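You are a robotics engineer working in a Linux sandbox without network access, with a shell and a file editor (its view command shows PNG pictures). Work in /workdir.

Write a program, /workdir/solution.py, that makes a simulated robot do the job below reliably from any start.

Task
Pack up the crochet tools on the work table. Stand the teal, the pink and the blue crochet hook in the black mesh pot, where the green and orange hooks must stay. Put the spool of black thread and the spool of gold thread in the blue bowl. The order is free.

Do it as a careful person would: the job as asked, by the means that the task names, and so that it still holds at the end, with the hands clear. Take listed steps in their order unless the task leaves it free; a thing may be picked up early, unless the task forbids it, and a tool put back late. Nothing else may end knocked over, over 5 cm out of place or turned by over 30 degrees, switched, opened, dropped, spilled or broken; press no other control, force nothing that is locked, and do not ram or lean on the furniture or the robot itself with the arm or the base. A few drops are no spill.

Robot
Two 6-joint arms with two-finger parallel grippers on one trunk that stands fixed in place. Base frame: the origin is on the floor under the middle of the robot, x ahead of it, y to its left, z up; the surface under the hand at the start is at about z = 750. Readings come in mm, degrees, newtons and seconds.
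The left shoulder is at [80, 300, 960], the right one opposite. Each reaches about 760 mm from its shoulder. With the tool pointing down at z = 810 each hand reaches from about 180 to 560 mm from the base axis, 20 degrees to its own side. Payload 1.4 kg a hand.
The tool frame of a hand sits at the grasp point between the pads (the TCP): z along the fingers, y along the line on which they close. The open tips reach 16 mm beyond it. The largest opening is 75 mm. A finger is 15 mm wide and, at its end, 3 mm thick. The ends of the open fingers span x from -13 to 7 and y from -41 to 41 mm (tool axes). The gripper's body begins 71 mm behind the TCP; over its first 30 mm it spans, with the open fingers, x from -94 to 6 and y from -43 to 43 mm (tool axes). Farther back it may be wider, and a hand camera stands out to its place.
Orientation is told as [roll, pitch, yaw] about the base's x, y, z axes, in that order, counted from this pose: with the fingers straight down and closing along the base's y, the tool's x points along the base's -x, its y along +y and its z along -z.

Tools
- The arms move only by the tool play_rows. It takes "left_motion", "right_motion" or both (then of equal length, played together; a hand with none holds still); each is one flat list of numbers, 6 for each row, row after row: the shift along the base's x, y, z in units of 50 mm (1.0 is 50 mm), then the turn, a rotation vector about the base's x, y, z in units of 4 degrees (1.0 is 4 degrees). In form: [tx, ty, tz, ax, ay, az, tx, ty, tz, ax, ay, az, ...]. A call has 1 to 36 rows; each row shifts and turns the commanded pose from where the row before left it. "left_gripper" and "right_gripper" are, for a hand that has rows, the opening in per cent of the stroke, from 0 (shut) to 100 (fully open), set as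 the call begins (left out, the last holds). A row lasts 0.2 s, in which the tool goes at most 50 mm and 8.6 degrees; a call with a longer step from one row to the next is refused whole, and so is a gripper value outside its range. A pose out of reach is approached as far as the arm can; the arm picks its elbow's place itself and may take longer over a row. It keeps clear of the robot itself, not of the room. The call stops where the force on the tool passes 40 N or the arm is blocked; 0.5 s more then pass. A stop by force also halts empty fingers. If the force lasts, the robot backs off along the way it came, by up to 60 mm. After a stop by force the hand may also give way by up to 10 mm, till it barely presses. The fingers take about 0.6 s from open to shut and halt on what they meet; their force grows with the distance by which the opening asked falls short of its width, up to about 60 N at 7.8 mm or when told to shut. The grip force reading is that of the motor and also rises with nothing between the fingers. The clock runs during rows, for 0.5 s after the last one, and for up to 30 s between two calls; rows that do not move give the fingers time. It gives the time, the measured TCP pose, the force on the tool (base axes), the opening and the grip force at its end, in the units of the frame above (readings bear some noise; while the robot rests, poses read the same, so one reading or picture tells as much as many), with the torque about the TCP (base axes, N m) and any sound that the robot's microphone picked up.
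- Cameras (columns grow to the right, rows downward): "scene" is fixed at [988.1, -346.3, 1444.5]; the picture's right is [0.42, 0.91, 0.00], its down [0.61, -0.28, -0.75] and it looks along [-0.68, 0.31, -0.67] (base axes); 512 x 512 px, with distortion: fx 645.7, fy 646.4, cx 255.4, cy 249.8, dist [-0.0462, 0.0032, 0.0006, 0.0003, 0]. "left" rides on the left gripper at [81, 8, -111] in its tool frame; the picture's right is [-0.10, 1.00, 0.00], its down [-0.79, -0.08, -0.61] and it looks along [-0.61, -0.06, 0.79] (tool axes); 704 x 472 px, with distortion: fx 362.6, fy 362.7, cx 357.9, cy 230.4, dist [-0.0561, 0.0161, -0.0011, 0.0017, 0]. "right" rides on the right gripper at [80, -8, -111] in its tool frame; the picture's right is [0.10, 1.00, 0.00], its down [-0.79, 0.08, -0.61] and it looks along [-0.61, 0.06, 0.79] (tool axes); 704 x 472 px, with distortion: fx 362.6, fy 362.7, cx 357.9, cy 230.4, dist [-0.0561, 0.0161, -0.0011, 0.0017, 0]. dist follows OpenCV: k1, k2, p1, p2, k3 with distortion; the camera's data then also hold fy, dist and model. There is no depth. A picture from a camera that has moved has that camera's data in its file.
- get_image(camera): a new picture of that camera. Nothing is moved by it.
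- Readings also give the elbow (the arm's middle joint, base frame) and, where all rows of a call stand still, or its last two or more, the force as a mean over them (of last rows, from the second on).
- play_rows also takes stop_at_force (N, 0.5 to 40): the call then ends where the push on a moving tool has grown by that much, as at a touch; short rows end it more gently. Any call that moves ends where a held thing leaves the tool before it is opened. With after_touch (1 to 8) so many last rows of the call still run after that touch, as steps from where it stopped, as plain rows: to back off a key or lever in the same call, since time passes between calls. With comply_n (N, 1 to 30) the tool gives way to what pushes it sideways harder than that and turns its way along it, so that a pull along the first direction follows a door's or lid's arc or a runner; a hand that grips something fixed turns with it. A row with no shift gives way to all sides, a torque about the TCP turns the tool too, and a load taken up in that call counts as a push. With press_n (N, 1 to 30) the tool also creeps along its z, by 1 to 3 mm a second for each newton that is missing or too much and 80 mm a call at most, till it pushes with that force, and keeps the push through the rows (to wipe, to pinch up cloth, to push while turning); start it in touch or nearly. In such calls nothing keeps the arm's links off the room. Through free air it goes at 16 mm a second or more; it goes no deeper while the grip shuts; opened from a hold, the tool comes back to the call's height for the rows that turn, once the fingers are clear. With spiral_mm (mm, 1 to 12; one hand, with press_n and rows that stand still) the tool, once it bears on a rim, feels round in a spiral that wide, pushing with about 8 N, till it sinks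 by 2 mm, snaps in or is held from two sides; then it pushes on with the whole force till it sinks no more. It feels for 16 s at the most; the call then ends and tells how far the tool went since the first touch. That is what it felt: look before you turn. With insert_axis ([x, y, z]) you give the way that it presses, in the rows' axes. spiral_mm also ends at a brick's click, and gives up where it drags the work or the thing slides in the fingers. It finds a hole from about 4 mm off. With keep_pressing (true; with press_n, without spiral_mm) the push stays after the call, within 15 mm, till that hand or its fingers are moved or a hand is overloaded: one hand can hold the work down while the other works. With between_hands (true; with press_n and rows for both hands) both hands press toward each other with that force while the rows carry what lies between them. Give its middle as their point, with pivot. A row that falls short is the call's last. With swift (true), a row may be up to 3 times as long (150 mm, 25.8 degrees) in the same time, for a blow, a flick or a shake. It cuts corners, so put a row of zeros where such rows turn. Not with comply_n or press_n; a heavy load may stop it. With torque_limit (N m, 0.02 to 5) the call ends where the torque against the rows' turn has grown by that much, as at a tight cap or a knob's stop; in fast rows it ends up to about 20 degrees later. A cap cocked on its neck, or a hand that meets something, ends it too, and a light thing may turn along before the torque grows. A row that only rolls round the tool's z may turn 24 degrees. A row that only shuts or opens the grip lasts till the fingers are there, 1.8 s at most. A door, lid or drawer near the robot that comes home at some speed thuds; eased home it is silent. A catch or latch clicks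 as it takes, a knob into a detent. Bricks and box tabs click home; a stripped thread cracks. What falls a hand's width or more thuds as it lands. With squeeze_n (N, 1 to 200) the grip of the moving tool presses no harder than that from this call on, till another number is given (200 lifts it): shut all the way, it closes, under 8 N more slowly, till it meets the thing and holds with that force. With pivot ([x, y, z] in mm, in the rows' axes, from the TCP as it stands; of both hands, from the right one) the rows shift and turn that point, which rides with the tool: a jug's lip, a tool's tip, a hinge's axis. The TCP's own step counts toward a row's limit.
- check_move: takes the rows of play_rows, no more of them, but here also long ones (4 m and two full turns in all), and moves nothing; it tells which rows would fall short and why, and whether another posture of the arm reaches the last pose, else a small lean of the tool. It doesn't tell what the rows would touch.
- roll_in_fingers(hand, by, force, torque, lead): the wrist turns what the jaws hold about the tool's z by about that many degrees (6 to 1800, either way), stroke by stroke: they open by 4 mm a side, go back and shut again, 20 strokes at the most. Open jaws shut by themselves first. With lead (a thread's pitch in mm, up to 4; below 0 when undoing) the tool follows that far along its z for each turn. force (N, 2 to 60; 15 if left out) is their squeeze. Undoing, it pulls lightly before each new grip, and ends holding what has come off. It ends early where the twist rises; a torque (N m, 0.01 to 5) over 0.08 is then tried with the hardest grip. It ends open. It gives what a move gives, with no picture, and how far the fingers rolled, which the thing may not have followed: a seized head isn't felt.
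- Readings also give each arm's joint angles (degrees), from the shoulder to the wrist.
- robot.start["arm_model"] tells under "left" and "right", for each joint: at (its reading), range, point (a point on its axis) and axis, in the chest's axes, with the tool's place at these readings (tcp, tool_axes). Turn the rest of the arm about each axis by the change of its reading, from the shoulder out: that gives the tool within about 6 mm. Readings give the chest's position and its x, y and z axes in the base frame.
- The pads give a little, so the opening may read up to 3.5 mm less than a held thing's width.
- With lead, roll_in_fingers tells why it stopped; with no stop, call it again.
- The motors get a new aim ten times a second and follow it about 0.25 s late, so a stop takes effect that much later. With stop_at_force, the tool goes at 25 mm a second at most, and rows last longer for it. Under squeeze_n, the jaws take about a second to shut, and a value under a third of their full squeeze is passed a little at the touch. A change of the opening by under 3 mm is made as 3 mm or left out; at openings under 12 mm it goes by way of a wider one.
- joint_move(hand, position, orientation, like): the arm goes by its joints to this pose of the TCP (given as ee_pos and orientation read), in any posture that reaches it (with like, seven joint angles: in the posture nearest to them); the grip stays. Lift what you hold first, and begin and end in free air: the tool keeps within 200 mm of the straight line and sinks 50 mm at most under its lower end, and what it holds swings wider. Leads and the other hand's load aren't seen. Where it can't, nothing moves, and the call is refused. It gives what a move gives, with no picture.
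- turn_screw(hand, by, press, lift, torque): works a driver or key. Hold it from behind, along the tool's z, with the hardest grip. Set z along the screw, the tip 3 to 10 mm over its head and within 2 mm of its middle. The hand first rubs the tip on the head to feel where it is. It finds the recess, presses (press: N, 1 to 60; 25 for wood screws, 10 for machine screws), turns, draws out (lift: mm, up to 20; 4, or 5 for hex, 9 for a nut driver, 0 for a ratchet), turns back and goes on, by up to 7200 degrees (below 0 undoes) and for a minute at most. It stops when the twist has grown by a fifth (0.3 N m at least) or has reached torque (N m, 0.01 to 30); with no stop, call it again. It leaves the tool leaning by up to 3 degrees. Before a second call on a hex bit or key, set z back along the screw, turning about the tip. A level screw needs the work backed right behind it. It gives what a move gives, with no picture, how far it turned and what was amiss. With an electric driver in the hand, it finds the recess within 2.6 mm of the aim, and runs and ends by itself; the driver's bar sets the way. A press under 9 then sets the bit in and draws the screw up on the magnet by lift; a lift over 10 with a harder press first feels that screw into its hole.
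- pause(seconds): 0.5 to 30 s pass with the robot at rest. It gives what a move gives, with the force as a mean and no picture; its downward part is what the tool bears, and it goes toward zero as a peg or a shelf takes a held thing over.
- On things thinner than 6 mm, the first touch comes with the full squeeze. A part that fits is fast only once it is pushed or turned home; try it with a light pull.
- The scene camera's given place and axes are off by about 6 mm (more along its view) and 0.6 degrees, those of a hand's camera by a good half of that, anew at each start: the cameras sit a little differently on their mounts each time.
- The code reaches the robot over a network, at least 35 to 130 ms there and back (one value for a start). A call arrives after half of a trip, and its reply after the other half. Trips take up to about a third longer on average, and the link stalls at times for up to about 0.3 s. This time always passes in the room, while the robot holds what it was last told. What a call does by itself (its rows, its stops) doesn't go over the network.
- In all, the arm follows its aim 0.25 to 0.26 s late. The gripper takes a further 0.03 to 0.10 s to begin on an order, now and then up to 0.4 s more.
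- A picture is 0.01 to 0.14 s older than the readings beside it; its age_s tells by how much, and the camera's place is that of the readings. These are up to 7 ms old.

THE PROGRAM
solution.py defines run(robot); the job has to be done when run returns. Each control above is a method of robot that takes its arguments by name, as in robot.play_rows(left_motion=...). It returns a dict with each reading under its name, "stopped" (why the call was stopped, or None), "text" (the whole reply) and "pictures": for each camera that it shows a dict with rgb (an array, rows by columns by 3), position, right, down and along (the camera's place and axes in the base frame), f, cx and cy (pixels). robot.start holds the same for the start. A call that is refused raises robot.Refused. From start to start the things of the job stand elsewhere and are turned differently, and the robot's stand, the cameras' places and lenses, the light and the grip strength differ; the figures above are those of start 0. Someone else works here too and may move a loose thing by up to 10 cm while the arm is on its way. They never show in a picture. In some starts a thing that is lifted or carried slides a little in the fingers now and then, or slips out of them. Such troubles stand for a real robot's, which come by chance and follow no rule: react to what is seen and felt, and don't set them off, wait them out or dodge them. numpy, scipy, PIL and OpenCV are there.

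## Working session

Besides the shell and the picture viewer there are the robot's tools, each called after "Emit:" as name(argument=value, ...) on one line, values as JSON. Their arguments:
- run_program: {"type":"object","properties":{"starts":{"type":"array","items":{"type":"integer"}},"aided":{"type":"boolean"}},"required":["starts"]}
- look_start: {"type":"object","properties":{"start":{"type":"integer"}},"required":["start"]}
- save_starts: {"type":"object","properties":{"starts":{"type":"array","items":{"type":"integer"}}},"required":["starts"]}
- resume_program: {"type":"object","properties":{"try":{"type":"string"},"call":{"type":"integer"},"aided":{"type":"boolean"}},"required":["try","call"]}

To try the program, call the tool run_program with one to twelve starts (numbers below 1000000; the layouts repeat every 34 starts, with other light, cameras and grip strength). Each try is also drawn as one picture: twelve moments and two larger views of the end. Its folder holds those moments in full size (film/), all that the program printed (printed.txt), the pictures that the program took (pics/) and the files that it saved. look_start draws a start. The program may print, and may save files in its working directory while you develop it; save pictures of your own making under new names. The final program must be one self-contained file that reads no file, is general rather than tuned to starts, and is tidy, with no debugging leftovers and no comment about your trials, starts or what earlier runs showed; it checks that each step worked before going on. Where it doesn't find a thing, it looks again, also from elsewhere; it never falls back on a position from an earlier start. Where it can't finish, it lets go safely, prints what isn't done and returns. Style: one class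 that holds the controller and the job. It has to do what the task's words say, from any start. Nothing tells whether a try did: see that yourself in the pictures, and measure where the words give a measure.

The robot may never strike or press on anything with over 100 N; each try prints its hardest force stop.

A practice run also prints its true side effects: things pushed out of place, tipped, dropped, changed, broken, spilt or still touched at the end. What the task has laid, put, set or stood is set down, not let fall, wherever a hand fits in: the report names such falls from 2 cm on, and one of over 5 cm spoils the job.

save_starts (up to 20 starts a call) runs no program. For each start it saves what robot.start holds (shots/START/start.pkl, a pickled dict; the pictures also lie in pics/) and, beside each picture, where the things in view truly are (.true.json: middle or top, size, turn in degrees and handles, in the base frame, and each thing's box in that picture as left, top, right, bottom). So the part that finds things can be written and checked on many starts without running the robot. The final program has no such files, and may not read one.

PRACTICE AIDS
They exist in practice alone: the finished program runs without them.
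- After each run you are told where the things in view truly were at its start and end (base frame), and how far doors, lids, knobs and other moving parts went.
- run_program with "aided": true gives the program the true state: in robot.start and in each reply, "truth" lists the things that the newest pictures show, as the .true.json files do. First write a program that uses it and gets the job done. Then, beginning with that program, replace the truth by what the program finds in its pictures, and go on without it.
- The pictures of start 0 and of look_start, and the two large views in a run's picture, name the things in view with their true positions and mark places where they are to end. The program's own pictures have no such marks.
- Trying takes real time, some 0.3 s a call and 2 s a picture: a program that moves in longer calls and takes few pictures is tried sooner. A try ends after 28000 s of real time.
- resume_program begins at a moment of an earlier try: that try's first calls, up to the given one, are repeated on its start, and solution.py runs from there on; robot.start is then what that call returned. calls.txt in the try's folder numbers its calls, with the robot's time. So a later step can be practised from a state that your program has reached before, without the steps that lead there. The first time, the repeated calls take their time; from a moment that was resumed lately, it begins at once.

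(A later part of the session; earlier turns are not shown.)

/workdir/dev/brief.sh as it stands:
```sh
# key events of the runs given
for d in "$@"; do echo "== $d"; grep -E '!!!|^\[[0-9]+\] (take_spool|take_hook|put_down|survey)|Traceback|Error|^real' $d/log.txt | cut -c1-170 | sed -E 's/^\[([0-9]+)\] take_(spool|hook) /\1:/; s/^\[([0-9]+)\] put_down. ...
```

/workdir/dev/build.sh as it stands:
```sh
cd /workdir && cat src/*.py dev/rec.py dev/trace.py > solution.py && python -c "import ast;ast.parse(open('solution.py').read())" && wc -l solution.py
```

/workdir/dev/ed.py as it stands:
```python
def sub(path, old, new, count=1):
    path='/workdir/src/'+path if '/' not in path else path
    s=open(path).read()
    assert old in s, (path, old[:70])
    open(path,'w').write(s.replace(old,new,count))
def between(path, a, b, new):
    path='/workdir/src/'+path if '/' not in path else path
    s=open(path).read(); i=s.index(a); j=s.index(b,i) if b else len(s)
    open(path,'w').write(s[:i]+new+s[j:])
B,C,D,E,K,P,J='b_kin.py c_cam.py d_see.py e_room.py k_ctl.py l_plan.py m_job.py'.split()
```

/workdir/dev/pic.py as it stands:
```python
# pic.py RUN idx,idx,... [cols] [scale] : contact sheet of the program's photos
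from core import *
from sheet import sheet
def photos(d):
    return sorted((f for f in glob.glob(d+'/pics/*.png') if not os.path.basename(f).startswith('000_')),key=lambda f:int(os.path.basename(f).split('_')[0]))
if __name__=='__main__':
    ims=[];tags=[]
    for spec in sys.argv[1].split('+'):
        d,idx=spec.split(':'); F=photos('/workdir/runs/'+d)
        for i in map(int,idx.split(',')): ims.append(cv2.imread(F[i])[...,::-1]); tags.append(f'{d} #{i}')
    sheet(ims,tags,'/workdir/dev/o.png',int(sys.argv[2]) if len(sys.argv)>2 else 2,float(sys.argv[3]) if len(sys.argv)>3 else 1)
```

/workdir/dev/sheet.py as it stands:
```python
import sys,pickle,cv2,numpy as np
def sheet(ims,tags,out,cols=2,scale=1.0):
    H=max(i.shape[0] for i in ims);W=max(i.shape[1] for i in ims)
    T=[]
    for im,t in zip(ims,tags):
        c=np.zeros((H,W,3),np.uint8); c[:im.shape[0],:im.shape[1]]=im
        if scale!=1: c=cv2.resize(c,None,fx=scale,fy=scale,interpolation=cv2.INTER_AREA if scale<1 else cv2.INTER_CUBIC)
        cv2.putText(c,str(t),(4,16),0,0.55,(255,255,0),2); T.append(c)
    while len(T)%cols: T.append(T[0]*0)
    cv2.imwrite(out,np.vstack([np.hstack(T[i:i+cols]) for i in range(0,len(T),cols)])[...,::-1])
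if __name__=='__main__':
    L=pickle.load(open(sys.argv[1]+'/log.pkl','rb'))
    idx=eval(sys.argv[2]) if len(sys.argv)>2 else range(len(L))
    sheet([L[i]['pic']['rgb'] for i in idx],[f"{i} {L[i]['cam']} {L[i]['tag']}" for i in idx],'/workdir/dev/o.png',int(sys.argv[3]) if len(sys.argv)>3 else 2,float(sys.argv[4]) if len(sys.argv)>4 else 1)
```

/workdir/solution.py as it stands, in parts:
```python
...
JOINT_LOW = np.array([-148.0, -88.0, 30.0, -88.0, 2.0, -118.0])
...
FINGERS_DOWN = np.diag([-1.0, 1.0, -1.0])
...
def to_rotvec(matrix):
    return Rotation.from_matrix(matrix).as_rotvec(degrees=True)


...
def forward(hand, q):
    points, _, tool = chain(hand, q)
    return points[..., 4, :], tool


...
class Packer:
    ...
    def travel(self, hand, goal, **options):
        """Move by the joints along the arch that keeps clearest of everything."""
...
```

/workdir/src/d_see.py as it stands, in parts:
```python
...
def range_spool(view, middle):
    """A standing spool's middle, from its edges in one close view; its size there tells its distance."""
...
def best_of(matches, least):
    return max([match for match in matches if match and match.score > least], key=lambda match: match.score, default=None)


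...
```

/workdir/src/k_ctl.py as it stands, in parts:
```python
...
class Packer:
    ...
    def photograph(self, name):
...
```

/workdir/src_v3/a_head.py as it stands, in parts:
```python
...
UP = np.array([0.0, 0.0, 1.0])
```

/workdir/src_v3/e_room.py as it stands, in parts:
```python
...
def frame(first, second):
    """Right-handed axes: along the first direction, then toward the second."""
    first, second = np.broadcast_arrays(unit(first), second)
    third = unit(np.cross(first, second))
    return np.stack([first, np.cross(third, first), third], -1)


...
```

```bash
cd /workdir; for s in 12 46 7 31; do echo == $s; grep -E "identify black" runs/033_start$s/log.txt | head -1; sed -n '/take_spool black/,/take_spool black ->\|!!!/p' runs/033_start$s/log.txt | grep -v "find_hook\|approach\|plan_spool_pick left\|photo" | head -22 | cut -c1-190; done; cd dev; python pic.py 033_start46:15,16+033_start12:15,16 2 0.9
```

```text
== 12
 identify black -> <ends=[787.6,-29.8,750.,787.6,-29.8,806.] score=0.46>
[35] take_spool black
 plan_spool_pick right black -> <right p[777.5,-35.,800.1] hd40 pit74 yt-38 c29.8 opening=46.00>
 plan_spool_drop right black [53.2,0.,30.8,0.8,0.,11.2] True -> <right p[594.,-61.6,816.3] hd24 pit69 yt0 c0.4 ends=[602.8,-57.7,755.6,603.2,-57.5,811.6]>
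  [36] set_opening right 60 -> at[330.9,-339.7,984.7] err[0.9,0.2,-0.3] rot0.4 w60.0 g0 F[1.,-0.4,-0.2]
  [37] travel right -> at[766.5,-27.6,849.6] err[0.9,-1.4,4.7] rot0.5 w60.0 g0 F[-9.7,-3.4,1.9]
  [38] settle right 3.00 2 -> at[766.,-26.2,845.8] err[0.4,-0.1,0.9] rot0.2 w60.0 g0 F[-2.1,-1.5,0.8]
  aim_at_spool black [787.6,-29.8,750.,787.6,-29.8,806.] -> <ends=[785.4,-28.3,750.,785.4,-28.3,806.] score=0.47>
  plan_spool_pick right black -> <right p[776.,-35.8,796.6] hd41 pit74 yt-38 c28.3 opening=46.00>
 [39] grasp black <right p[776.,-35.8,796.6] hd41 pit74 yt-38 c28.3 opening=46.00>
  [40] set_opening right 46.00 -> at[765.5,-25.7,844.7] err[-0.1,0.5,-0.3] rot0.2 w46.1 g0 F[-9.7,-3.6,1.5]
  [41] glide right [764.1,-27.,815.5] -> at[763.2,-28.3,813.2] err[-0.9,-1.3,-2.2] rot0.5 w46.1 g0 F[-7.1,-2.6,2.5]
  [42] glide right [770.1,-31.4,806.1] -> at[770.6,-29.4,808.5] err[0.6,2.,2.5] rot0.7 w46.1 g0 F[-11.9,-2.9,3.1]
  [43] glide right [776.,-35.8,796.6] -> at[775.9,-35.6,798.1] err[-0.1,0.3,1.5] rot0.5 w46.1 g0 F[-10.1,-2.3,2.6]
  range_spool [785.6,-28.5,778.] -> <middle=[784.,-36.9,774.5] score=0.22>
  [45] set_opening right 0 7 -> at[777.1,-32.7,800.5] err[1.1,3.1,3.9] rot1.4 w19.0 g15 F[4.3,1.7,0.9]
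  [46] glide right [776.,-35.8,866.6] -> at[774.1,-35.6,855.6] err[-1.9,0.2,-11.] rot1.1 w19.0 g15 F[13.8,4.5,-4.3]
take_spool black -> True
== 46
 identify black -> <ends=[788.5,-25.3,750.,788.5,-25.3,806.] score=0.52>
[35] take_spool black
 plan_spool_pick right black -> <right p[778.9,-32.7,796.6] hd41 pit74 yt-38 c26.8 opening=46.00>
 plan_spool_drop right black [49.2,0.,30.8,-3.2,0.,11.2] True -> <right p[594.7,-58.1,812.6] hd24 pit69 yt0 c0.4 ends=[604.8,-53.6,755.6,605.2,-53.4,811.6]>
  [36] set_opening right 60 -> at[329.4,-340.1,985.3] err[-0.5,-0.1,0.3] rot0.4 w60.0 g0 F[2.1,0.,0.3]
  [37] travel right -> at[766.8,-23.6,850.9] err[-0.2,0.3,9.4] rot1.1 w60.0 g0 F[4.7,1.9,0.4]
  [39] settle right 3.00 2 -> at[767.5,-22.8,840.5] err[0.5,1.,-1.] rot0.2 w60.0 g0 F[-7.4,-2.2,1.2]
  aim_at_spool black [788.5,-25.3,750.,788.5,-25.3,806.] -> <ends=[788.5,-25.5,749.3,788.5,-25.5,805.3] score=0.29>
  plan_spool_pick right black -> <right p[778.9,-32.7,796.6] hd41 pit74 yt-38 c26.8 opening=46.00>
 [40] grasp black <right p[778.9,-32.7,796.6] hd41 pit74 yt-38 c26.8 opening=46.00>
  [41] set_opening right 46.00 -> at[767.7,-23.3,841.6] err[0.7,0.5,0.1] rot0.3 w46.0 g0 F[-7.2,-2.2,1.5]
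  [42] glide right [767.,-23.9,815.5] -> at[768.,-23.,818.5] err[1.1,0.9,3.1] rot0.4 w46.0 g0 F[-3.,-0.7,2.1]
  [43] glide right [772.9,-28.3,806.1] -> at[772.7,-29.3,803.6] err[-0.2,-1.,-2.4] rot0.4 w46.0 g0 F[-9.2,-2.5,3.3]
  [44] glide right [778.9,-32.7,796.6] -> at[778.,-32.6,796.6] err[-0.9,0.,0.1] rot0.1 w46.0 g0 F[-6.3,-1.5,2.6]
  range_spool [788.5,-25.4,778.] -> <middle=[784.6,-33.4,772.2] score=0.28>
  [46] set_opening right 0 7 -> at[777.5,-33.7,792.7] err[-1.3,-1.,-3.9] rot0.6 w0.0 g28 F[3.9,1.6,0.5]
!!! [46] check_grip: the black spool is not between the fingers
[84] take_spool black
 plan_spool_pick right black -> None
take_spool black -> False
== 7
 identify black -> <ends=[764.7,-35.2,750.,764.7,-35.2,806.] score=0.39>
[35] take_spool black
 plan_spool_pick right black -> <right p[754.7,-39.5,802.1] hd14 pit72 yt30 c22.5 opening=46.00>
 plan_spool_drop right black [52.,0.,30.8,-0.3,0.,10.8] True -> <right p[569.6,-108.6,815.1] hd20 pit69 yt0 c0.3 ends=[579.1,-105.1,755.5,579.1,-105.1,811.5]>
  [36] set_opening right 60 -> at[329.5,-339.1,986.6] err[-0.5,0.9,1.6] rot0.1 w60.0 g0 F[4.1,-0.6,1.1]
  [37] travel right -> at[754.3,-50.8,854.1] err[-1.,0.7,5.4] rot0.2 w60.0 g0 F[-14.2,-5.7,2.9]
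  [38] settle right 3.00 2 -> at[756.,-51.2,850.] err[0.7,0.3,1.2] rot0.4 w60.0 g0 F[-8.8,-3.3,1.6]
  aim_at_spool black [764.7,-35.2,750.,764.7,-35.2,806.] -> <ends=[764.8,-35.3,750.1,764.8,-35.3,806.1] score=0.48>
  plan_spool_pick right black -> <right p[754.7,-39.6,802.1] hd14 pit72 yt30 c22.4 opening=46.00>
 [39] grasp black <right p[754.7,-39.6,802.1] hd14 pit72 yt30 c22.4 opening=46.00>
  [40] set_opening right 46.00 -> at[756.5,-50.,851.7] err[1.2,1.5,2.9] rot0.7 w46.0 g0 F[-3.4,-1.1,2.3]
  [41] glide right [755.3,-51.7,822.8] -> at[754.9,-52.1,822.2] err[-0.3,-0.4,-0.5] rot0.5 w46.0 g0 F[-7.3,-2.2,2.1]
  [42] glide right [755.,-45.6,812.5] -> at[756.8,-47.5,814.1] err[1.8,-1.9,1.7] rot0.7 w46.0 g0 F[1.7,-0.2,1.4]
  [43] glide right [754.7,-39.6,802.1] -> at[753.6,-39.7,800.] err[-1.2,-0.1,-2.] rot0.3 w46.0 g0 F[2.1,-0.2,0.7]
  range_spool [764.8,-35.3,778.] -> <middle=[759.9,-35.7,780.8] score=0.40>
  [45] glide right [754.7,-39.6,800.] -> at[754.6,-38.8,799.9] err[-0.,0.8,0.] rot0.2 w46.0 g0 F[-7.3,-2.2,3.2]
  [46] set_opening right 0 7 -> at[758.5,-41.2,804.2] err[3.8,-1.6,4.3] rot1.2 w19.5 g10 F[-5.9,-2.5,1.9]
  [47] glide right [754.7,-39.6,872.1] -> at[754.3,-41.,863.3] err[-0.4,-1.4,-8.8] rot0.9 w19.5 g10 F[-1.7,-0.6,-1.]
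take_spool black -> True
== 31
 identify black -> <ends=[773.7,29.4,750.,773.7,29.4,806.] score=0.43>
[35] take_spool black
 plan_spool_pick right black -> None
 plan_spool_drop left black [51.4,0.,29.1,-1.4,0.,10.3] True -> <left p[568.3,-38.,814.2] hd-34 pit69 yt0 c0.7 ends=[575.5,-42.9,755.7,576.7,-43.6,811.7]>
  [36] set_opening left 60 -> at[330.8,340.6,984.] err[0.8,0.6,-1.] rot0.2 w60.0 g0 F[2.7,0.1,1.]
  [37] travel left -> at[758.8,25.2,857.] err[0.2,-0.5,5.8] rot0.3 w60.0 g0 F[0.5,-1.4,0.3]
  [38] settle left 3.00 2 -> at[758.4,25.3,849.7] err[-0.2,-0.4,-1.5] rot0.1 w60.0 g0 F[-6.2,3.4,1.5]
  aim_at_spool black [773.7,29.4,750.,773.7,29.4,806.] -> <ends=[773.5,29.5,749.2,773.5,29.5,805.2] score=0.50>
 [39] grasp black <left p[763.5,32.6,803.1] hd-24 pit72 yt23 c18.9 opening=46.00>
  [40] set_opening left 46.00 -> at[759.2,24.8,851.9] err[0.6,-0.8,0.7] rot0.3 w46.1 g0 F[-0.4,0.1,1.1]
  [41] glide left [758.7,24.7,825.2] -> at[758.,27.3,822.8] err[-0.6,2.6,-2.3] rot0.2 w46.1 g0 F[-8.6,4.2,1.9]
  [42] glide left [761.1,28.6,814.1] -> at[762.2,27.,815.8] err[1.2,-1.6,1.7] rot0.2 w46.1 g0 F[-9.,4.5,2.3]
  [43] glide left [763.5,32.6,803.1] -> at[763.6,30.7,806.7] err[0.1,-1.9,3.7] rot0.3 w46.1 g0 F[-4.9,1.8,2.7]
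  range_spool [773.5,29.5,778.] -> <middle=[769.6,32.2,777.] score=0.52>
  [47] settle left 2.00 -> at[761.2,32.1,798.3] err[-2.3,-0.4,-4.7] rot0.7 w46.1 g0 F[-11.4,5.2,1.8]
  [48] set_opening left 0 7 -> at[762.5,32.7,803.1] err[-1.,0.1,0.1] rot0.8 w19.0 g12 F[-5.4,2.6,0.2]
  [49] glide left [763.5,32.6,873.1] -> at[762.2,33.2,861.7] err[-1.3,0.6,-11.3] rot1.0 w19.0 g12 F[-0.4,0.2,-3.2]
take_spool black -> True
```

View /workdir/dev/o.png

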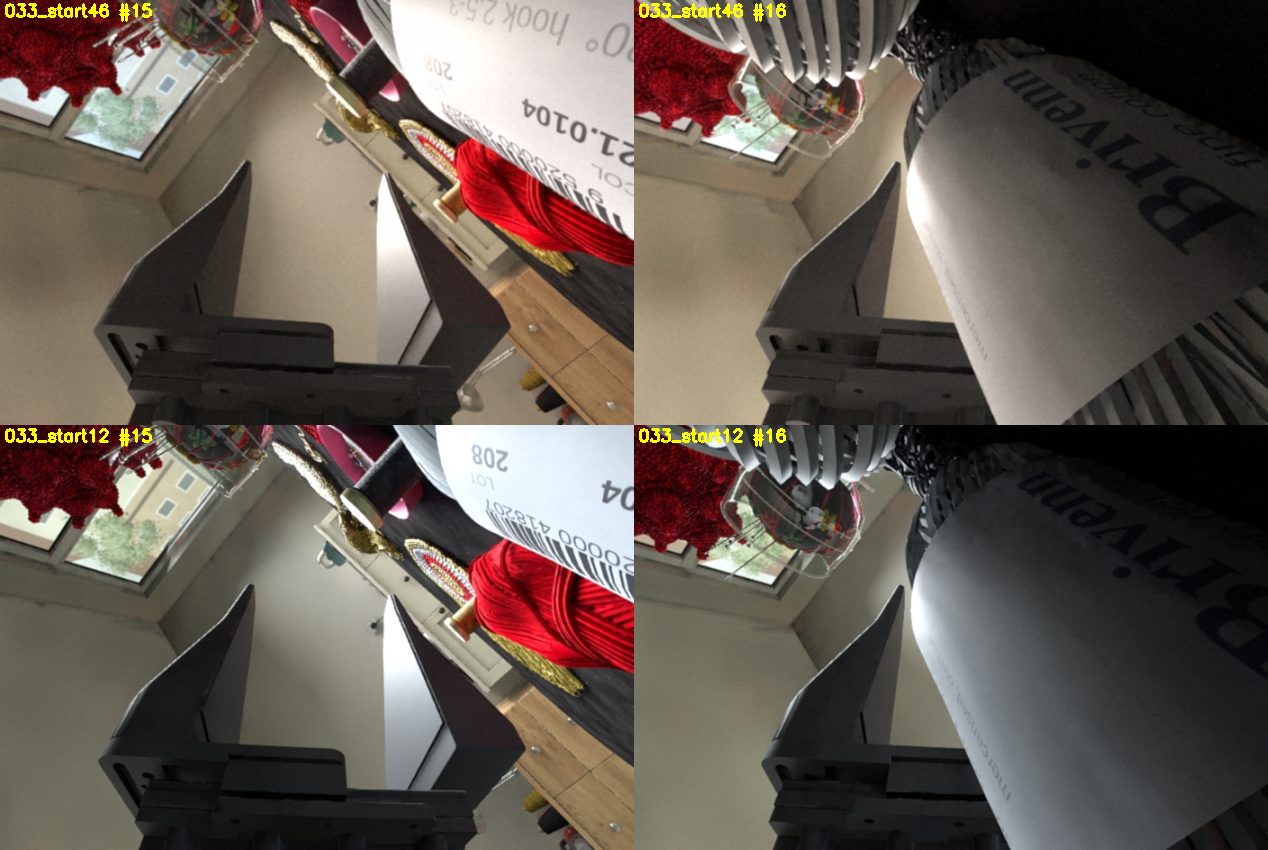

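```bash
cd /workdir; cat > dev/e8.py <<'E'
def run(robot):
    m = Packer(robot); hand = 'right'
    q0 = np.array([19.7, 70., 50., -20, 75.6, -40])
    m.travel(hand, q0)
    JOINT_LOW[2] = 14
    for q3 in (34, 30, 27, 24, 21, 18, 30, 45):
        q = q0 + np.array([0, -0.5, 1, -0.5, 0, 0]) * (q3 - q0[2])
        p, ax = forward(hand, q); p0, a0 = m.command[hand]
        rows = [*((p - p0) / 50 / 4), *(to_rotvec(ax @ a0.T) / 16)] * 4 + [0] * 36
        r = m.reading = robot.play_rows(right_motion=[float(v) for v in rows]); m.command[hand] = p, ax
        print('rows', q3, np.round(r['right_joint angles'], 1), np.round(np.array(r['right_ee_pos']) - p, 1), r['stopped'], 'REACH' if 'reach' in r['text'] else '', round(r['clock'], 1))
        if 'reach' in r['text'] and q3 == 18: print(r['text'][:400])
    for q3 in (30, 24, 18):
        q = q0 + np.array([0, -0.5, 1, -0.5, 0, 0]) * (q3 - q0[2]); p, ax = forward(hand, q)
        try:
            r = robot.joint_move(hand=hand, position=p.tolist(), orientation=Rotation.from_matrix(ax @ FINGERS_DOWN).as_euler('xyz', degrees=True).tolist(), like=list(np.insert(q, 2, 0)))
            print('joint', q3, np.round(r['right_joint angles'], 1), np.round(np.array(r['right_ee_pos']) - p, 1))
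        except robot.Refused as e: print('joint', q3, e)
E
cat src/*.py dev/e8.py > solution.py
```

```text
(no output)
```

Emit:
run_program(starts=[12])

```text
start 12: the program ran to its end; ended at 28 s after 12 calls; force stops 2, the hardest at 40 N; side effects: hook orange was pushed out of place; hook pot was pushed out of place; picture: runs/034_start12/film.png
truly, at the start (base frame, mm): crochet hook middle [570.0, 124.0, 752.0], turned 90.0 degrees; hook pot middle [670.0, -220.0, 799.0], turned 0.0 degrees; crochet hook middle [468.0, 14.0, 752.0], turned -80.0 degrees; crochet hook middle [530.0, 95.0, 753.0], turned 90.0 degrees; thread spool middle [780.0, -28.0, 778.0], turned 113.0 degrees; sorting bowl middle [587.0, -63.0, 773.0], turned -90.0 degrees; thread spool middle [734.0, 91.0, 778.0], turned -108.0 degrees; crochet hook middle [661.0, -210.0, 817.0], turned 95.0 degrees; crochet hook middle [677.0, -209.0, 817.0], turned 96.0 degrees; wool needle middle [615.0, 40.0, 751.0], turned 158.0 degrees; fringed eye patch middle [746.0, 279.0, 752.0], its own corners [[631.0, 226.0, 752.0], [828.0, 174.0, 752.0], [865.0, 316.0, 752.0], [673.0, 391.0, 752.0]], 100% lying open; yarn end middle [742.0, -212.0, 751.0]; banded yarn skein middle [712.0, -95.0, 774.0]; part-used yarn skein middle [786.0, -128.0, 769.0]; yarn skein middle [703.0, 9.0, 770.0]
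truly, at the end (base frame, mm): crochet hook middle [570.0, 124.0, 752.0], turned 90.0 degrees; hook pot middle [752.0, -170.0, 799.0], turned -27.0 degrees; crochet hook middle [468.0, 14.0, 752.0], turned -80.0 degrees; crochet hook middle [530.0, 95.0, 753.0], turned 90.0 degrees; thread spool middle [780.0, -28.0, 778.0], turned 113.0 degrees; sorting bowl middle [587.0, -63.0, 773.0], turned -90.0 degrees; thread spool middle [734.0, 91.0, 778.0], turned -108.0 degrees; yarn tangle middle [812.0, -45.0, 762.0]; banded yarn skein middle [712.0, -95.0, 774.0]; yarn skein middle [705.0, 7.0, 771.0]; part-used yarn skein middle [821.0, -105.0, 769.0]; sewing needle middle [847.0, -65.0, 842.0], turned -140.0 degrees; stem glass middle [866.0, -47.0, 795.0], turned 0.0 degrees; pincushion middle [866.0, -47.0, 816.0], turned -140.0 degrees; crochet hook middle [750.0, -158.0, 817.0], turned 66.0 degrees; sewing needle middle [866.0, -67.0, 845.0], turned -140.0 degrees
rows 34 [ 19.8  76.7   0.   35.9 -13.2  75.6 -40. ] [-0.9  0.4  6.3] None  6.9
rows 30 [ 19.7  78.8   0.   31.4 -11.1  75.6 -40. ] [-0.2  0.5  8.5] None  9.5
rows 27 [ 19.7  80.3   0.   28.1  -9.3  75.6 -40. ] [ 0.4  0.2 10.6] None  12.1
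rows 24 [ 19.7  81.7   0.   28.   -8.   75.6 -40. ] [ -3.7  -1.4 -11.9] None  14.8
rows 21 [ 19.7  83.5   0.   27.6  -7.3  75.6 -40. ] [ -7.8  -2.2 -35.3] stopped in row 5 (right hand): the force on the tool passed its limit at 40 N (the readings are from after the stop); the commanded pose is now the measured one  16.4
rows 18 [ 19.7  82.9   0.   27.6  -8.   75.6 -40. ] [ -6.4  -2.1 -24.4] None  19.0
rows 30 [ 19.7  80.2   0.   32.9 -10.3  75.6 -40. ] [ -5.   -1.9 -25. ] None  21.6
rows 45 [ 19.7  73.4   0.   46.8 -17.   75.6 -40. ] [ -6.1  -1.9 -27.3] None  24.3
joint 30 [ 19.7  78.4   0.   31.1 -11.6  75.6 -39.9] [ 1.3  0.6 17.3]
joint 24 [ 19.7  81.2   0.   25.3  -8.2  75.6 -40. ] [ 0.7  0.7 17.1]
joint 18 [ 19.5  84.9   0.   26.8  -7.1  75.7 -40. ] [ -8.3  -5.6 -47.3]
```

```bash
cd /workdir/dev; python - <<'E'
from ed import *
between(J,"        view = self.photograph(hand)\n        match = plan.upright and best_of([range_spool","        # A hand that has come out",'''        if plan.upright:
            # Fingers that stop short of a spool's axis squeeze it out; to reach a little past it does no harm.
            view = self.photograph(hand)
            match, sight = best_of([range_spool(view, middle)], 0.6), frame((middle - view.place) * [1, 1, 0], UP)
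            ahead, _, aside = (match.middle - middle) @ sight if match else np.zeros(3)
            p = p + sight @ [np.clip(ahead + 2.5, 0, 8), 0, aside]
''')
E
sh build.sh
```

```text
1908 solution.py
```

Emit:
run_program(starts=[43,80,39,40,59,42])

```text
start 43: the program ran to its end; ended at 463 s after 206 calls; force stops 0; side effects: none; picture: runs/035_start43/film.png
truly, at the start (base frame, mm): crochet hook middle [510.0, 104.0, 752.0], turned 85.0 degrees; hook pot middle [620.0, -220.0, 799.0], turned 0.0 degrees; crochet hook middle [424.0, -145.0, 752.0], turned -95.0 degrees; crochet hook middle [455.0, 130.0, 753.0], turned 96.0 degrees; thread spool middle [654.0, 85.0, 778.0], turned -114.0 degrees; sorting bowl middle [512.0, -50.0, 773.0], turned 91.0 degrees; thread spool middle [698.0, 138.0, 778.0], turned -70.0 degrees; crochet hook middle [611.0, -210.0, 817.0], turned 95.0 degrees; crochet hook middle [627.0, -209.0, 817.0], turned 96.0 degrees; fringed eye patch middle [696.0, 279.0, 752.0], its own corners [[581.0, 226.0, 752.0], [778.0, 174.0, 752.0], [815.0, 316.0, 752.0], [623.0, 391.0, 752.0]], 100% lying open; yarn end middle [692.0, -212.0, 751.0]; wool needle middle [565.0, 40.0, 751.0], turned 158.0 degrees; banded yarn skein middle [662.0, -95.0, 774.0]; part-used yarn skein middle [736.0, -128.0, 769.0]; yarn skein middle [653.0, 9.0, 770.0]; yarn tangle middle [760.0, -62.0, 762.0]
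truly, at the end (base frame, mm): crochet hook middle [605.0, -205.0, 819.0], turned -109.0 degrees; hook pot middle [620.0, -220.0, 799.0], turned 0.0 degrees; crochet hook middle [634.0, -206.0, 819.0], turned 104.0 degrees; crochet hook middle [607.0, -212.0, 819.0], turned -85.0 degrees; thread spool middle [526.0, -60.0, 782.0], turned -121.0 degrees; sorting bowl middle [510.0, -51.0, 773.0], turned 89.0 degrees; thread spool middle [495.0, -41.0, 782.0], turned -97.0 degrees; crochet hook middle [617.0, -209.0, 816.0], turned 89.0 degrees; crochet hook middle [626.0, -209.0, 816.0], turned 96.0 degrees; fringed eye patch middle [696.0, 279.0, 752.0], its own corners [[581.0, 226.0, 752.0], [778.0, 174.0, 752.0], [815.0, 316.0, 752.0], [623.0, 391.0, 752.0]], 100% lying open; wool needle middle [565.0, 40.0, 751.0], turned 158.0 degrees; yarn end middle [692.0, -212.0, 751.0]
All is packed.

start 80: the program ran to its end; ended at 955 s after 407 calls; force stops 0; side effects: none; picture: runs/035_start80/film.png
truly, at the start (base frame, mm): crochet hook middle [570.0, 124.0, 752.0], turned 90.0 degrees; hook pot middle [670.0, -220.0, 799.0], turned 0.0 degrees; crochet hook middle [468.0, 14.0, 752.0], turned -80.0 degrees; crochet hook middle [530.0, 95.0, 753.0], turned 90.0 degrees; thread spool middle [780.0, -28.0, 778.0], turned 113.0 degrees; sorting bowl middle [587.0, -63.0, 773.0], turned -90.0 degrees; thread spool middle [734.0, 91.0, 778.0], turned -108.0 degrees; crochet hook middle [661.0, -210.0, 817.0], turned 95.0 degrees; crochet hook middle [677.0, -209.0, 817.0], turned 96.0 degrees; wool needle middle [615.0, 40.0, 751.0], turned 158.0 degrees; fringed eye patch middle [746.0, 279.0, 752.0], its own corners [[631.0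, 226.0, 752.0], [828.0, 174.0, 752.0], [865.0, 316.0, 752.0], [673.0, 391.0, 752.0]], 100% lying open; yarn end middle [742.0, -212.0, 751.0]; banded yarn skein middle [712.0, -95.0, 774.0]; part-used yarn skein middle [786.0, -128.0, 769.0]; yarn skein middle [703.0, 9.0, 770.0]
truly, at the end (base frame, mm): crochet hook middle [681.0, -205.0, 818.0], turned -72.0 degrees; hook pot middle [670.0, -220.0, 799.0], turned 0.0 degrees; crochet hook middle [675.0, -234.0, 817.0], turned -113.0 degrees; crochet hook middle [659.0, -231.0, 820.0], turned 105.0 degrees; thread spool middle [785.0, 9.0, 760.0], turned 174.0 degrees; sorting bowl middle [587.0, -63.0, 773.0], turned -90.0 degrees; thread spool middle [592.0, -72.0, 782.0], turned -140.0 degrees; crochet hook middle [662.0, -210.0, 817.0], turned 94.0 degrees; crochet hook middle [672.0, -209.0, 816.0], turned 100.0 degrees
Looking again, because the black spool is not seen where it was.
Looking again, because the black spool is not between the fingers.
Looking again, because the teal hook is not seen where it was.
Looking again, because not yet in its place: the black spool.
Looking again, because not yet in its place: the black spool.
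Not done, or not seen in its place: the black spool.

start 39: the program ran to its end; ended at 516 s after 227 calls; force stops 0; side effects: none; picture: runs/035_start39/film.png
truly, at the start (base frame, mm): crochet hook middle [604.0, 132.0, 752.0], turned 94.0 degrees; hook pot middle [670.0, -270.0, 799.0], turned 0.0 degrees; crochet hook middle [466.0, 69.0, 752.0], turned 99.0 degrees; crochet hook middle [548.0, 38.0, 753.0], turned 85.0 degrees; thread spool middle [759.0, 87.0, 778.0], turned -57.0 degrees; sorting bowl middle [560.0, -140.0, 773.0], turned 0.0 degrees; thread spool middle [736.0, 28.0, 778.0], turned 4.0 degrees; crochet hook middle [661.0, -260.0, 817.0], turned 95.0 degrees; crochet hook middle [677.0, -259.0, 817.0], turned 96.0 degrees; banded yarn skein middle [712.0, -145.0, 774.0]; yarn end middle [742.0, -262.0, 751.0]; fringed eye patch middle [746.0, 229.0, 752.0], its own corners [[631.0, 176.0, 752.0], [828.0, 124.0, 752.0], [865.0, 266.0, 752.0], [673.0, 341.0, 752.0]], 100% lying open; wool needle middle [615.0, -10.0, 751.0], turned 158.0 degrees; yarn skein middle [703.0, -41.0, 770.0]; part-used yarn skein middle [786.0, -178.0, 769.0]
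truly, at the end (base frame, mm): crochet hook middle [680.0, -286.0, 817.0], turned 67.0 degrees; hook pot middle [670.0, -270.0, 799.0], turned 0.0 degrees; crochet hook middle [659.0, -292.0, 824.0], turned 112.0 degrees; crochet hook middle [656.0, -280.0, 820.0], turned 97.0 degrees; thread spool middle [564.0, -148.0, 782.0], turned -76.0 degrees; sorting bowl middle [560.0, -140.0, 773.0], turned 0.0 degrees; thread spool middle [544.0, -131.0, 782.0], turned -47.0 degrees; crochet hook middle [662.0, -260.0, 817.0], turned 95.0 degrees; crochet hook middle [676.0, -259.0, 817.0], turned 96.0 degrees
All is packed.

start 40: the program ran to its end; ended at 744 s after 313 calls; force stops 0; side effects: none; picture: runs/035_start40/film.png
truly, at the start (base frame, mm): crochet hook middle [570.0, 74.0, 752.0], turned 90.0 degrees; hook pot middle [670.0, -270.0, 799.0], turned 0.0 degrees; crochet hook middle [468.0, 41.0, 752.0], turned 88.0 degrees; crochet hook middle [545.0, 68.0, 753.0], turned 95.0 degrees; thread spool middle [740.0, 30.0, 778.0], turned -18.0 degrees; sorting bowl middle [564.0, -119.0, 773.0], turned -4.0 degrees; thread spool middle [593.0, 33.0, 778.0], turned 114.0 degrees; crochet hook middle [661.0, -260.0, 817.0], turned 95.0 degrees; crochet hook middle [677.0, -259.0, 817.0], turned 96.0 degrees; banded yarn skein middle [712.0, -145.0, 774.0]; fringed eye patch middle [746.0, 229.0, 752.0], its own corners [[631.0, 176.0, 752.0], [828.0, 124.0, 752.0], [865.0, 266.0, 752.0], [673.0, 341.0, 752.0]], 100% lying open; wool needle middle [615.0, -10.0, 751.0], turned 158.0 degrees; yarn skein middle [703.0, -41.0, 770.0]; part-used yarn skein middle [786.0, -178.0, 769.0]
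truly, at the end (base frame, mm): crochet hook middle [677.0, -282.0, 815.0], turned 76.0 degrees; hook pot middle [670.0, -270.0, 799.0], turned 0.0 degrees; crochet hook middle [661.0, -280.0, 818.0], turned 91.0 degrees; crochet hook middle [681.0, -249.0, 823.0], turned -64.0 degrees; thread spool middle [572.0, -124.0, 782.0], turned -21.0 degrees; sorting bowl middle [564.0, -119.0, 773.0], turned -4.0 degrees; thread spool middle [547.0, -110.0, 782.0], turned 111.0 degrees; crochet hook middle [666.0, -260.0, 816.0], turned 94.0 degrees; crochet hook middle [673.0, -259.0, 816.0], turned 98.0 degrees
Looking again, because the right arm's move was cut short (out of reach).
All is packed.

start 59: the program ran to its end; ended at 629 s after 265 calls; force stops 0; side effects: none; picture: runs/035_start59/film.png
truly, at the start (base frame, mm): crochet hook middle [520.0, 124.0, 752.0], turned 90.0 degrees; hook pot middle [620.0, -220.0, 799.0], turned 0.0 degrees; crochet hook middle [440.0, 75.0, 752.0], turned 90.0 degrees; crochet hook middle [405.0, 72.0, 753.0], turned 89.0 degrees; thread spool middle [740.0, -27.0, 778.0], turned -137.0 degrees; sorting bowl middle [527.0, -62.0, 773.0], turned 7.0 degrees; thread spool middle [684.0, 130.0, 778.0], turned 98.0 degrees; crochet hook middle [611.0, -210.0, 817.0], turned 95.0 degrees; crochet hook middle [627.0, -209.0, 817.0], turned 96.0 degrees; fringed eye patch middle [696.0, 279.0, 752.0], its own corners [[581.0, 226.0, 752.0], [778.0, 174.0, 752.0], [815.0, 316.0, 752.0], [623.0, 391.0, 752.0]], 100% lying open; yarn end middle [692.0, -212.0, 751.0]; wool needle middle [565.0, 40.0, 751.0], turned 158.0 degrees; banded yarn skein middle [662.0, -95.0, 774.0]; part-used yarn skein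 middle [736.0, -128.0, 769.0]; yarn skein middle [653.0, 9.0, 770.0]
truly, at the end (base frame, mm): crochet hook middle [626.0, -234.0, 816.0], turned 70.0 degrees; hook pot middle [620.0, -221.0, 799.0], turned -1.0 degrees; crochet hook middle [612.0, -233.0, 819.0], turned 117.0 degrees; crochet hook middle [608.0, -245.0, 826.0], turned 132.0 degrees; thread spool middle [537.0, -62.0, 782.0], turned -128.0 degrees; sorting bowl middle [527.0, -62.0, 773.0], turned 7.0 degrees; thread spool middle [516.0, -54.0, 782.0], turned 81.0 degrees; crochet hook middle [612.0, -211.0, 817.0], turned 93.0 degrees; crochet hook middle [623.0, -209.0, 816.0], turned 98.0 degrees; fringed eye patch middle [696.0, 279.0, 752.0], its own corners [[581.0, 226.0, 752.0], [778.0, 174.0, 752.0], [815.0, 316.0, 752.0], [623.0, 391.0, 752.0]], 100% lying open; yarn end middle [692.0, -212.0, 751.0]
Looking again, because the blue hook is not between the fingers.
All is packed.

start 42: the program ran to its end; ended at 764 s after 328 calls; force stops 1, the hardest at 40 N; side effects: none; picture: runs/035_start42/film.png
truly, at the start (base frame, mm): crochet hook middle [548.0, 158.0, 752.0], turned 94.0 degrees; hook pot middle [620.0, -220.0, 799.0], turned 0.0 degrees; crochet hook middle [473.0, 63.0, 752.0], turned 99.0 degrees; crochet hook middle [521.0, 164.0, 753.0], turned 78.0 degrees; thread spool middle [753.0, -25.0, 778.0], turned -86.0 degrees; sorting bowl middle [525.0, -97.0, 773.0], turned -97.0 degrees; thread spool middle [633.0, 113.0, 778.0], turned -14.0 degrees; crochet hook middle [611.0, -210.0, 817.0], turned 95.0 degrees; crochet hook middle [627.0, -209.0, 817.0], turned 96.0 degrees; fringed eye patch middle [696.0, 279.0, 752.0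], its own corners [[581.0, 226.0, 752.0], [778.0, 174.0, 752.0], [815.0, 316.0, 752.0], [623.0, 391.0, 752.0]], 100% lying open; yarn end middle [692.0, -212.0, 751.0]; wool needle middle [565.0, 40.0, 751.0], turned 158.0 degrees; banded yarn skein middle [662.0, -95.0, 774.0]; part-used yarn skein middle [736.0, -128.0, 769.0]; yarn skein middle [653.0, 9.0, 770.0]; yarn tangle middle [760.0, -62.0, 762.0]
truly, at the end (base frame, mm): crochet hook middle [633.0, -204.0, 819.0], turned 113.0 degrees; hook pot middle [620.0, -220.0, 799.0], turned 0.0 degrees; crochet hook middle [603.0, -205.0, 821.0], turned -104.0 degrees; crochet hook middle [601.0, -212.0, 821.0], turned -86.0 degrees; thread spool middle [545.0, -92.0, 782.0], turned -75.0 degrees; sorting bowl middle [525.0, -97.0, 773.0], turned -97.0 degrees; thread spool middle [513.0, -96.0, 782.0], turned -44.0 degrees; crochet hook middle [614.0, -210.0, 817.0], turned 92.0 degrees; crochet hook middle [624.0, -209.0, 816.0], turned 99.0 degrees; fringed eye patch middle [696.0, 279.0, 752.0], its own corners [[581.0, 226.0, 752.0], [778.0, 174.0, 752.0], [815.0, 316.0, 752.0], [623.0, 391.0, 752.0]], 100% lying open; yarn end middle [692.0, -212.0, 751.0]; wool needle middle [565.0, 40.0, 751.0], turned 158.0 degrees
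Looking again, because the right arm's move was cut short (stopped in row 3 (right hand): the force on the tool passed its limit at 40 N (the readings are from after the stop); the commanded pose is now the measured one).
Looking again, because the right arm's move was cut short (stopped in row 9 (right hand): the held thing left the tool; the commanded pose is now the measured one).
All is packed.
```

```bash
cd /workdir; sh dev/brief.sh runs/035_*; cat dev/ctx.sh; grep -B22 "!!!" runs/035_start42/log.txt | head -30 | cut -c1-200; echo; grep -B14 "!!!" runs/035_start40/log.txt | cut -c1-200
```

```text
== runs/035_start39
0:SURVEY 35:black 63:gold 90:teal 103:LAY 112:teal 145:pink 181:blue real 757.6650075912476 cpu 102.202913211 
== runs/035_start40
0:SURVEY 35:black 62:gold 89:teal 98:LAY 107:teal 110:pink !!! [136] play: the right arm's move was cut short (out of reach) 141:SURVEY 173:blue 184:LAY 194:blue 204:LAY 211:teal 248:blue 257:LAY 265:blue real 992.6650502681732 cpu 241.313863761 
== runs/035_start42
0:SURVEY 35:black !!! [47] play: the right arm's move was cut short (stopped in row 3 (right hand): the force on the tool passed its limit at 40 N (the readings are from after the stop); t 51:SURVEY 83:black 114:gold 143:teal 152:LAY 160:teal 195:pink 233:blue !!! [245] play: the right arm's move was cut short (stopped in row 9 (right hand): the held thing left the tool; the commanded pose is now the measured one) 251:SURVEY 283:blue real 1106.6561300754547 cpu 259.34150079 
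== runs/035_start43
0:SURVEY 35:black 62:gold 94:teal 130:pink 161:blue real 740.3014004230499 cpu 99.650790668 
== runs/035_start59
0:SURVEY 35:black 62:gold 88:teal 97:LAY 107:teal 140:pink 176:blue !!! [185] check_grip: the blue hook is not between the fingers 191:SURVEY 223:blue real 978.0251960754395 cpu 213.99609927999998 
== runs/035_start80
0:SURVEY 35:black !!! [40] approach: the black spool is not seen where it was 43:SURVEY 75:black !!! [86] check_grip: the black spool is not between the fingers 92:SURVEY 124:gold 151:teal 161:LAY 170:teal !!! [174] approach: the teal hook is not seen where it was 177:SURVEY 209:pink 243:blue 281:black 281:teal 292:LAY 300:teal 343:SURVEY 374:black 376:SURVEY 407:black real 1462.5462126731873 cpu 471.33129009000004 
# ctx.sh RUN FROM TO : log between two call numbers, condensed
awk -v a=$2 -v b=$3 '{ if (match($0, /\[[0-9]+\] /)) n = substr($0, RSTART+1, RLENGTH-3)+0; if (n>=a && n<=b) print }' /workdir/runs/$1/log.txt | grep -v "find_hook.*None\|^park\|plan_view\|^ *approach \|insertion_styles\|find_vessel" | sed -E 's/ F\[.*//; s/ rot[0-9.]+//; s/\(np.float64\(([^)]*)\), np.float64\(([^)]*)\)\)/\1,\2/' | cut -c1-${4:-175}
 plan_spool_pick left black -> None
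 plan_spool_pick right black -> <right p[747.1,-27.6,796.5] hd15 pit64 yt7 c8.5 opening=46.00>
 plan_spool_drop right black [39.4,0.,28.3,-10.9,0.,3.6] True -> <right p[529.2,-92.9,803.6] hd24 pit63 yt0 c0.7 ends=[535.9,-90.,755.6,536.6,-89.7,811.6]>
 [35] approach black <right p[747.1,-27.6,796.5] hd15 pit64 yt7 c8.9 opening=46.00>
  [36] set_opening right 60 -> at[330.4,-340.8,985.3] err[0.5,-0.8,0.3] rot0.3 w60.1 g0 F[2.9,0.8,0.5]
  [37] travel right -> at[744.4,-32.,841.4] err[-3.2,-1.4,-4.8] rot0.8 w60.1 g0 F[-13.9,-6.,-0.4]
  [39] settle right 3.00 2 -> at[750.4,-29.2,847.1] err[2.8,1.4,0.9] rot0.5 w60.1 g0 F[9.5,3.7,0.7]
  [40] photo #15 right
  aim_at_spool black [754.9,-25.8,750.,754.9,-25.8,806.] -> <ends=[754.6,-24.,750.4,754.6,-24.,806.4] score=0.51>
  find_hook teal -> None
  find_hook pink -> None
  find_hook blue -> None
  plan_spool_pick right black -> <right p[745.,-26.4,799.6] hd15 pit64 yt7 c9.0 opening=46.00>
 approach black <right p[747.1,-27.6,796.5] hd15 pit64 yt7 c8.9 opening=46.00> -> <right p[745.,-26.4,799.6] hd15 pit64 yt7 c9.0 opening=46.00>
 [40] grasp black <right p[745.,-26.4,799.6] hd15 pit64 yt7 c9.0 opening=46.00>
  [41] set_opening right 46.00 -> at[748.1,-30.4,841.1] err[0.5,0.1,-5.2] rot0.4 w45.9 g0 F[6.4,1.4,-0.5]
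  [42] glide right [745.6,-29.3,823.4] -> at[741.4,-31.1,808.2] err[-4.1,-1.8,-15.1] rot1.3 w45.9 g0 F[7.4,2.3,-1.6]
  [43] glide right [745.3,-27.8,811.5] -> at[748.5,-26.7,828.1] err[3.2,1.2,16.7] rot1.3 w45.9 g0 F[-9.8,-4.4,0.9]
  [44] glide right [745.,-26.4,799.6] -> at[747.7,-25.,805.6] err[2.7,1.4,6.1] rot0.9 w45.9 g0 F[-9.5,-5.1,2.4]
  [45] photo #16 right
  range_spool [754.6,-24.,778.] -> <middle=[759.2,-22.7,776.] score=0.67>
  [46] glide right [751.6,-24.7,799.6] -> at[748.,-26.,791.8] err[-3.6,-1.2,-7.7] rot0.8 w45.9 g0 F[-14.1,-5.9,2.3]
!!! [47] play: the right arm's move was cut short (stopped in row 3 (right hand): the force on the tool passed its limit at 40 N (the readings are from after the stop); the commanded pose is now the m
--
  find_hook green -> <ends=[615.9,-166.9,876.8,629.,-253.1,755.9] score=0.50 share=1.00>
  find_hook orange -> <ends=[611.7,-167.6,878.7,613.8,-252.,755.9] score=0.52 share=1.00>
[232] travel left -> at[329.9,338.8,982.7] err[-0.1,-1.2,-2.3] rot0.1 w74.9 g0 F[2.9,0.6,1.1]
park  -> None
[233] take_hook blue
 insertion_styles blue -> .

 [127] glide right [627.8,-285.1,1005.1] -> at[627.9,-286.4,1001.8] err[0.2,-1.3,-3.2] rot0.5 w3.4 g24 F[-2.8,-1.6,-0.5]
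 [128] glide right [628.8,-282.8,993.3] -> at[629.5,-283.7,993.3] err[0.8,-0.9,0.] rot0.2 w3.4 g24 F[1.9,0.,1.5]
 [129] glide right [631.4,-276.5,961.] -> at[631.1,-276.3,962.9] err[-0.2,0.2,1.9] rot0.4 w3.4 g24 F[0.5,-0.9,1.5]
 [130] photo #34 left
 [131] photo #35 scene
 fit_rim pot [672.7,-266.3,848.] [0.5,-0.3,-0.2,-0.9,0.9,0.] -> <centre=[673.3,-265.4,848.4] score=0.75>
 fit_rim pot [672.7,-266.3,848.] [-0.1,-1.,-0.5,0.3,0.9,0.] -> <centre=[673.8,-266.2,847.3] score=0.65>
 find_hook pink 2.50 -> <ends=[635.7,-291.5,983.3,649.3,-262.7,837.8] score=0.36 share=0.66>
 measure_grip  -> [4.4,-0.5,-3.]
 [132] glide right [634.1,-269.8,926.8] -> at[633.8,-269.7,925.9] err[-0.2,0.2,-0.8] rot0.3 w3.4 g24 F[-2.2,-2.1,1.1]
 [133] glide right [636.2,-264.9,901.3] -> at[636.8,-265.3,902.6] err[0.7,-0.4,1.3] rot0.5 w3.4 g24 F[0.9,0.1,2.1]
 [134] glide right [637.3,-262.2,887.6] -> at[637.9,-262.1,887.9] err[0.7,0.2,0.3] rot0.6 w3.4 g24 F[1.2,0.1,2.1]
 [134] release 24 [-15.6,21.4,36.4]
  [135] set_opening right 24 5 -> at[637.8,-262.1,887.7] err[0.6,0.2,0.2] rot0.7 w24.3 g0 F[-2.6,-2.6,0.8]
!!! [136] play: the right arm's move was cut short (out of reach)
```

```bash
cd /workdir; grep -E "identify black" runs/035_start80/log.txt | head -3; grep -B14 "!!!" runs/035_start80/log.txt | grep -v find_hook | head -52 | cut -c1-200; grep -B10 "!!!" runs/035_start59/log.txt | cut -c1-200
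```

```text
 identify black -> <ends=[778.2,-21.4,750.,778.2,-21.4,806.] score=0.59>
 identify black -> <ends=[778.5,-21.8,750.,778.5,-21.8,806.] score=0.58>
 identify black -> <ends=[784.2,42.5,762.7,778.2,-13.,767.6] score=0.48>
 identify blue -> <ends=[523.4,25.2,753.,521.9,174.1,753.] score=0.92 share=1.00>
 identify green -> <ends=[666.7,-160.6,877.9,676.2,-245.6,755.9] score=0.66 share=1.00>
 identify orange -> <ends=[660.3,-246.9,755.7,651.7,-162.8,878.4] score=0.87 share=1.00>
park  -> None
[35] take_spool black
 plan_spool_pick left black -> None
 plan_spool_pick right black -> <right p[768.2,-26.7,800.1] hd41 pit74 yt-38 c29.6 opening=46.00>
 plan_spool_drop right black [53.2,0.,30.8,0.8,0.,11.2] True -> <right p[585.3,-54.3,816.3] hd25 pit69 yt0 c0.4 ends=[594.1,-50.2,755.6,594.5,-50.,811.6]>
 [35] approach black <right p[768.2,-26.7,800.1] hd41 pit74 yt-38 c29.8 opening=46.00>
  [36] set_opening right 60 -> at[329.9,-340.3,984.6] err[-0.,-0.3,-0.4] rot0.6 w60.1 g0 F[3.3,0.,1.7]
  [37] travel right -> at[755.9,-18.2,849.9] err[-0.2,-0.1,4.9] rot0.1 w60.1 g0 F[-9.8,-2.8,1.7]
  [39] settle right 3.00 2 -> at[751.8,-20.1,827.6] err[-4.3,-2.,-17.3] rot1.6 w60.1 g0 F[17.2,5.5,-5.3]
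  [40] photo #15 right
  aim_at_spool black [778.2,-21.4,750.,778.2,-21.4,806.] -> <ends=[780.2,-22.4,751.3,780.2,-22.4,807.3] score=0.06>
!!! [40] approach: the black spool is not seen where it was
--
  plan_spool_pick right black -> <right p[766.2,-27.7,796.6] hd41 pit74 yt-38 c28.0 opening=46.00>
 approach black <right p[768.5,-27.2,800.1] hd41 pit74 yt-38 c30.1 opening=46.00> -> <right p[766.2,-27.7,796.6] hd41 pit74 yt-38 c28.0 opening=46.00>
 [79] grasp black <right p[766.2,-27.7,796.6] hd41 pit74 yt-38 c28.0 opening=46.00>
  [80] set_opening right 46.00 -> at[756.5,-18.3,846.3] err[0.1,0.1,1.3] rot0.1 w46.1 g0 F[-7.2,-2.9,2.3]
  [81] glide right [754.1,-19.,815.5] -> at[754.6,-19.3,811.4] err[0.5,-0.3,-4.] rot0.5 w46.1 g0 F[-6.9,-1.7,2.9]
  [82] glide right [760.2,-23.4,806.1] -> at[761.3,-22.8,810.2] err[1.2,0.6,4.2] rot0.5 w46.1 g0 F[-10.3,-2.7,2.7]
  [83] glide right [766.2,-27.7,796.6] -> at[765.3,-26.,796.4] err[-0.9,1.6,-0.1] rot0.2 w46.1 g0 F[-9.7,-3.2,2.1]
  [84] photo #32 right
  range_spool [775.7,-20.2,778.] -> <middle=[771.1,-30.1,773.1] score=0.24>
  [85] glide right [767.2,-25.4,796.4] -> at[768.,-25.8,797.3] err[0.8,-0.4,1.] rot0.2 w46.1 g0 F[5.2,1.8,0.]
  [86] set_opening right 0 7 -> at[767.,-26.4,793.2] err[-0.2,-1.,-3.1] rot0.6 w0.0 g33 F[-0.5,-0.9,1.]
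!!! [86] check_grip: the black spool is not between the fingers
--
 [167] glide left [494.4,-1.8,762.5] -> at[496.1,-4.,767.6] err[1.8,-2.3,5.2] rot0.7 w2.7 g25 F[1.1,-1.1,2.2]
 [167] release [0.,0.,75.]
  [168] set_opening left 5 -> at[497.7,-4.1,767.8] err[3.4,-2.4,5.3] rot1.0 w19.6 g0 F[-0.8,0.5,2.4]
  [169] glide left [494.3,-1.7,837.4] -> at[494.4,-2.4,830.1] err[0.1,-0.7,-7.3] rot0.5 w19.6 g0 F[0.5,-0.9,-2.2]
[170] travel left -> at[330.8,340.2,984.5] err[0.8,0.2,-0.4] rot0.4 w19.6 g0 F[3.1,-0.8,0.6]
park  -> None
[170] take_hook teal
 insertion_styles teal -> .
 plan_hook_pick right teal -> <right p[527.5,-123.2,768.] hd105 pit11 yt0 c2.8 opening=28.00 style=[1.,12.,1.1]>
 [170] approach teal <right p[527.5,-123.2,768.] hd105 pit11 yt0 c2.8 opening=28.00 style=[1.,12.,1.1]>
  [171] travel right -> at[531.8,-124.9,837.] err[4.3,-1.6,-1.] rot0.6 w75.0 g0 F[-4.,-0.5,0.5]
  [173] settle right 3.00 2 -> at[530.8,-121.1,842.7] err[3.3,2.2,4.7] rot0.9 w75.0 g0 F[6.,1.,-0.1]
  [174] photo #56 right
!!! [174] approach: the teal hook is not seen where it was
  plan_hook_pick right blue {(np.float64(-1.0), np.float64(23.0)):0} -> <right p[403.8,10.6,767.5] hd89 pit23 yt0 c1.0 opening=28.00 style=[-1.,23.,0.]>
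 approach blue <right p[404.2,10.3,767.5] hd89 pit23 yt0 c6.7 opening=28.00 style=[-1.,23.,5.7]> -> <right p[403.8,10.6,767.5] hd89 pit23 yt0 c1.0 opening=28.00 style=[-1.,23.,0.]>
 [178] grasp blue <right p[403.8,10.6,767.5] hd89 pit23 yt0 c1.0 opening=28.00 style=[-1.,23.,0.]> False
  [179] set_opening right 28.00 -> at[404.8,12.5,837.6] err[0.7,2.3,0.1] rot0.5 w28.2 g0 F[-2.9,-2.5,0.1]
  [180] glide right [403.8,10.6,791.5] -> at[402.6,10.7,793.] err[-1.1,0.1,1.5] rot0.2 w28.2 g0 F[0.1,-0.9,1.7]
  [181] glide right [403.8,10.6,779.5] -> at[403.,10.6,779.2] err[-0.7,0.1,-0.2] rot0.1 w28.2 g0 F[-0.6,-0.3,1.7]
  [182] glide right [403.8,10.6,765.5] -> at[403.5,10.5,766.7] err[-0.2,-0.1,1.3] rot0.1 w28.2 g0 F[-0.3,0.7,2.6]
  [183] glide right [403.8,10.6,762.5] -> at[403.4,10.6,766.6] err[-0.3,0.1,4.2] rot0.1 w27.8 g0 F[-0.5,-1.3,3.8]
  [184] set_opening right 0 7 -> at[404.6,12.8,766.7] err[0.9,2.2,4.3] rot0.6 w12.8 g22 F[2.2,0.6,2.5]
  [185] glide right [403.8,10.6,837.5] -> at[401.7,10.3,831.5] err[-2.,-0.2,-5.9] rot0.5 w0.0 g44 F[-0.2,-0.8,-2.9]
!!! [185] check_grip: the blue hook is not between the fingers
```

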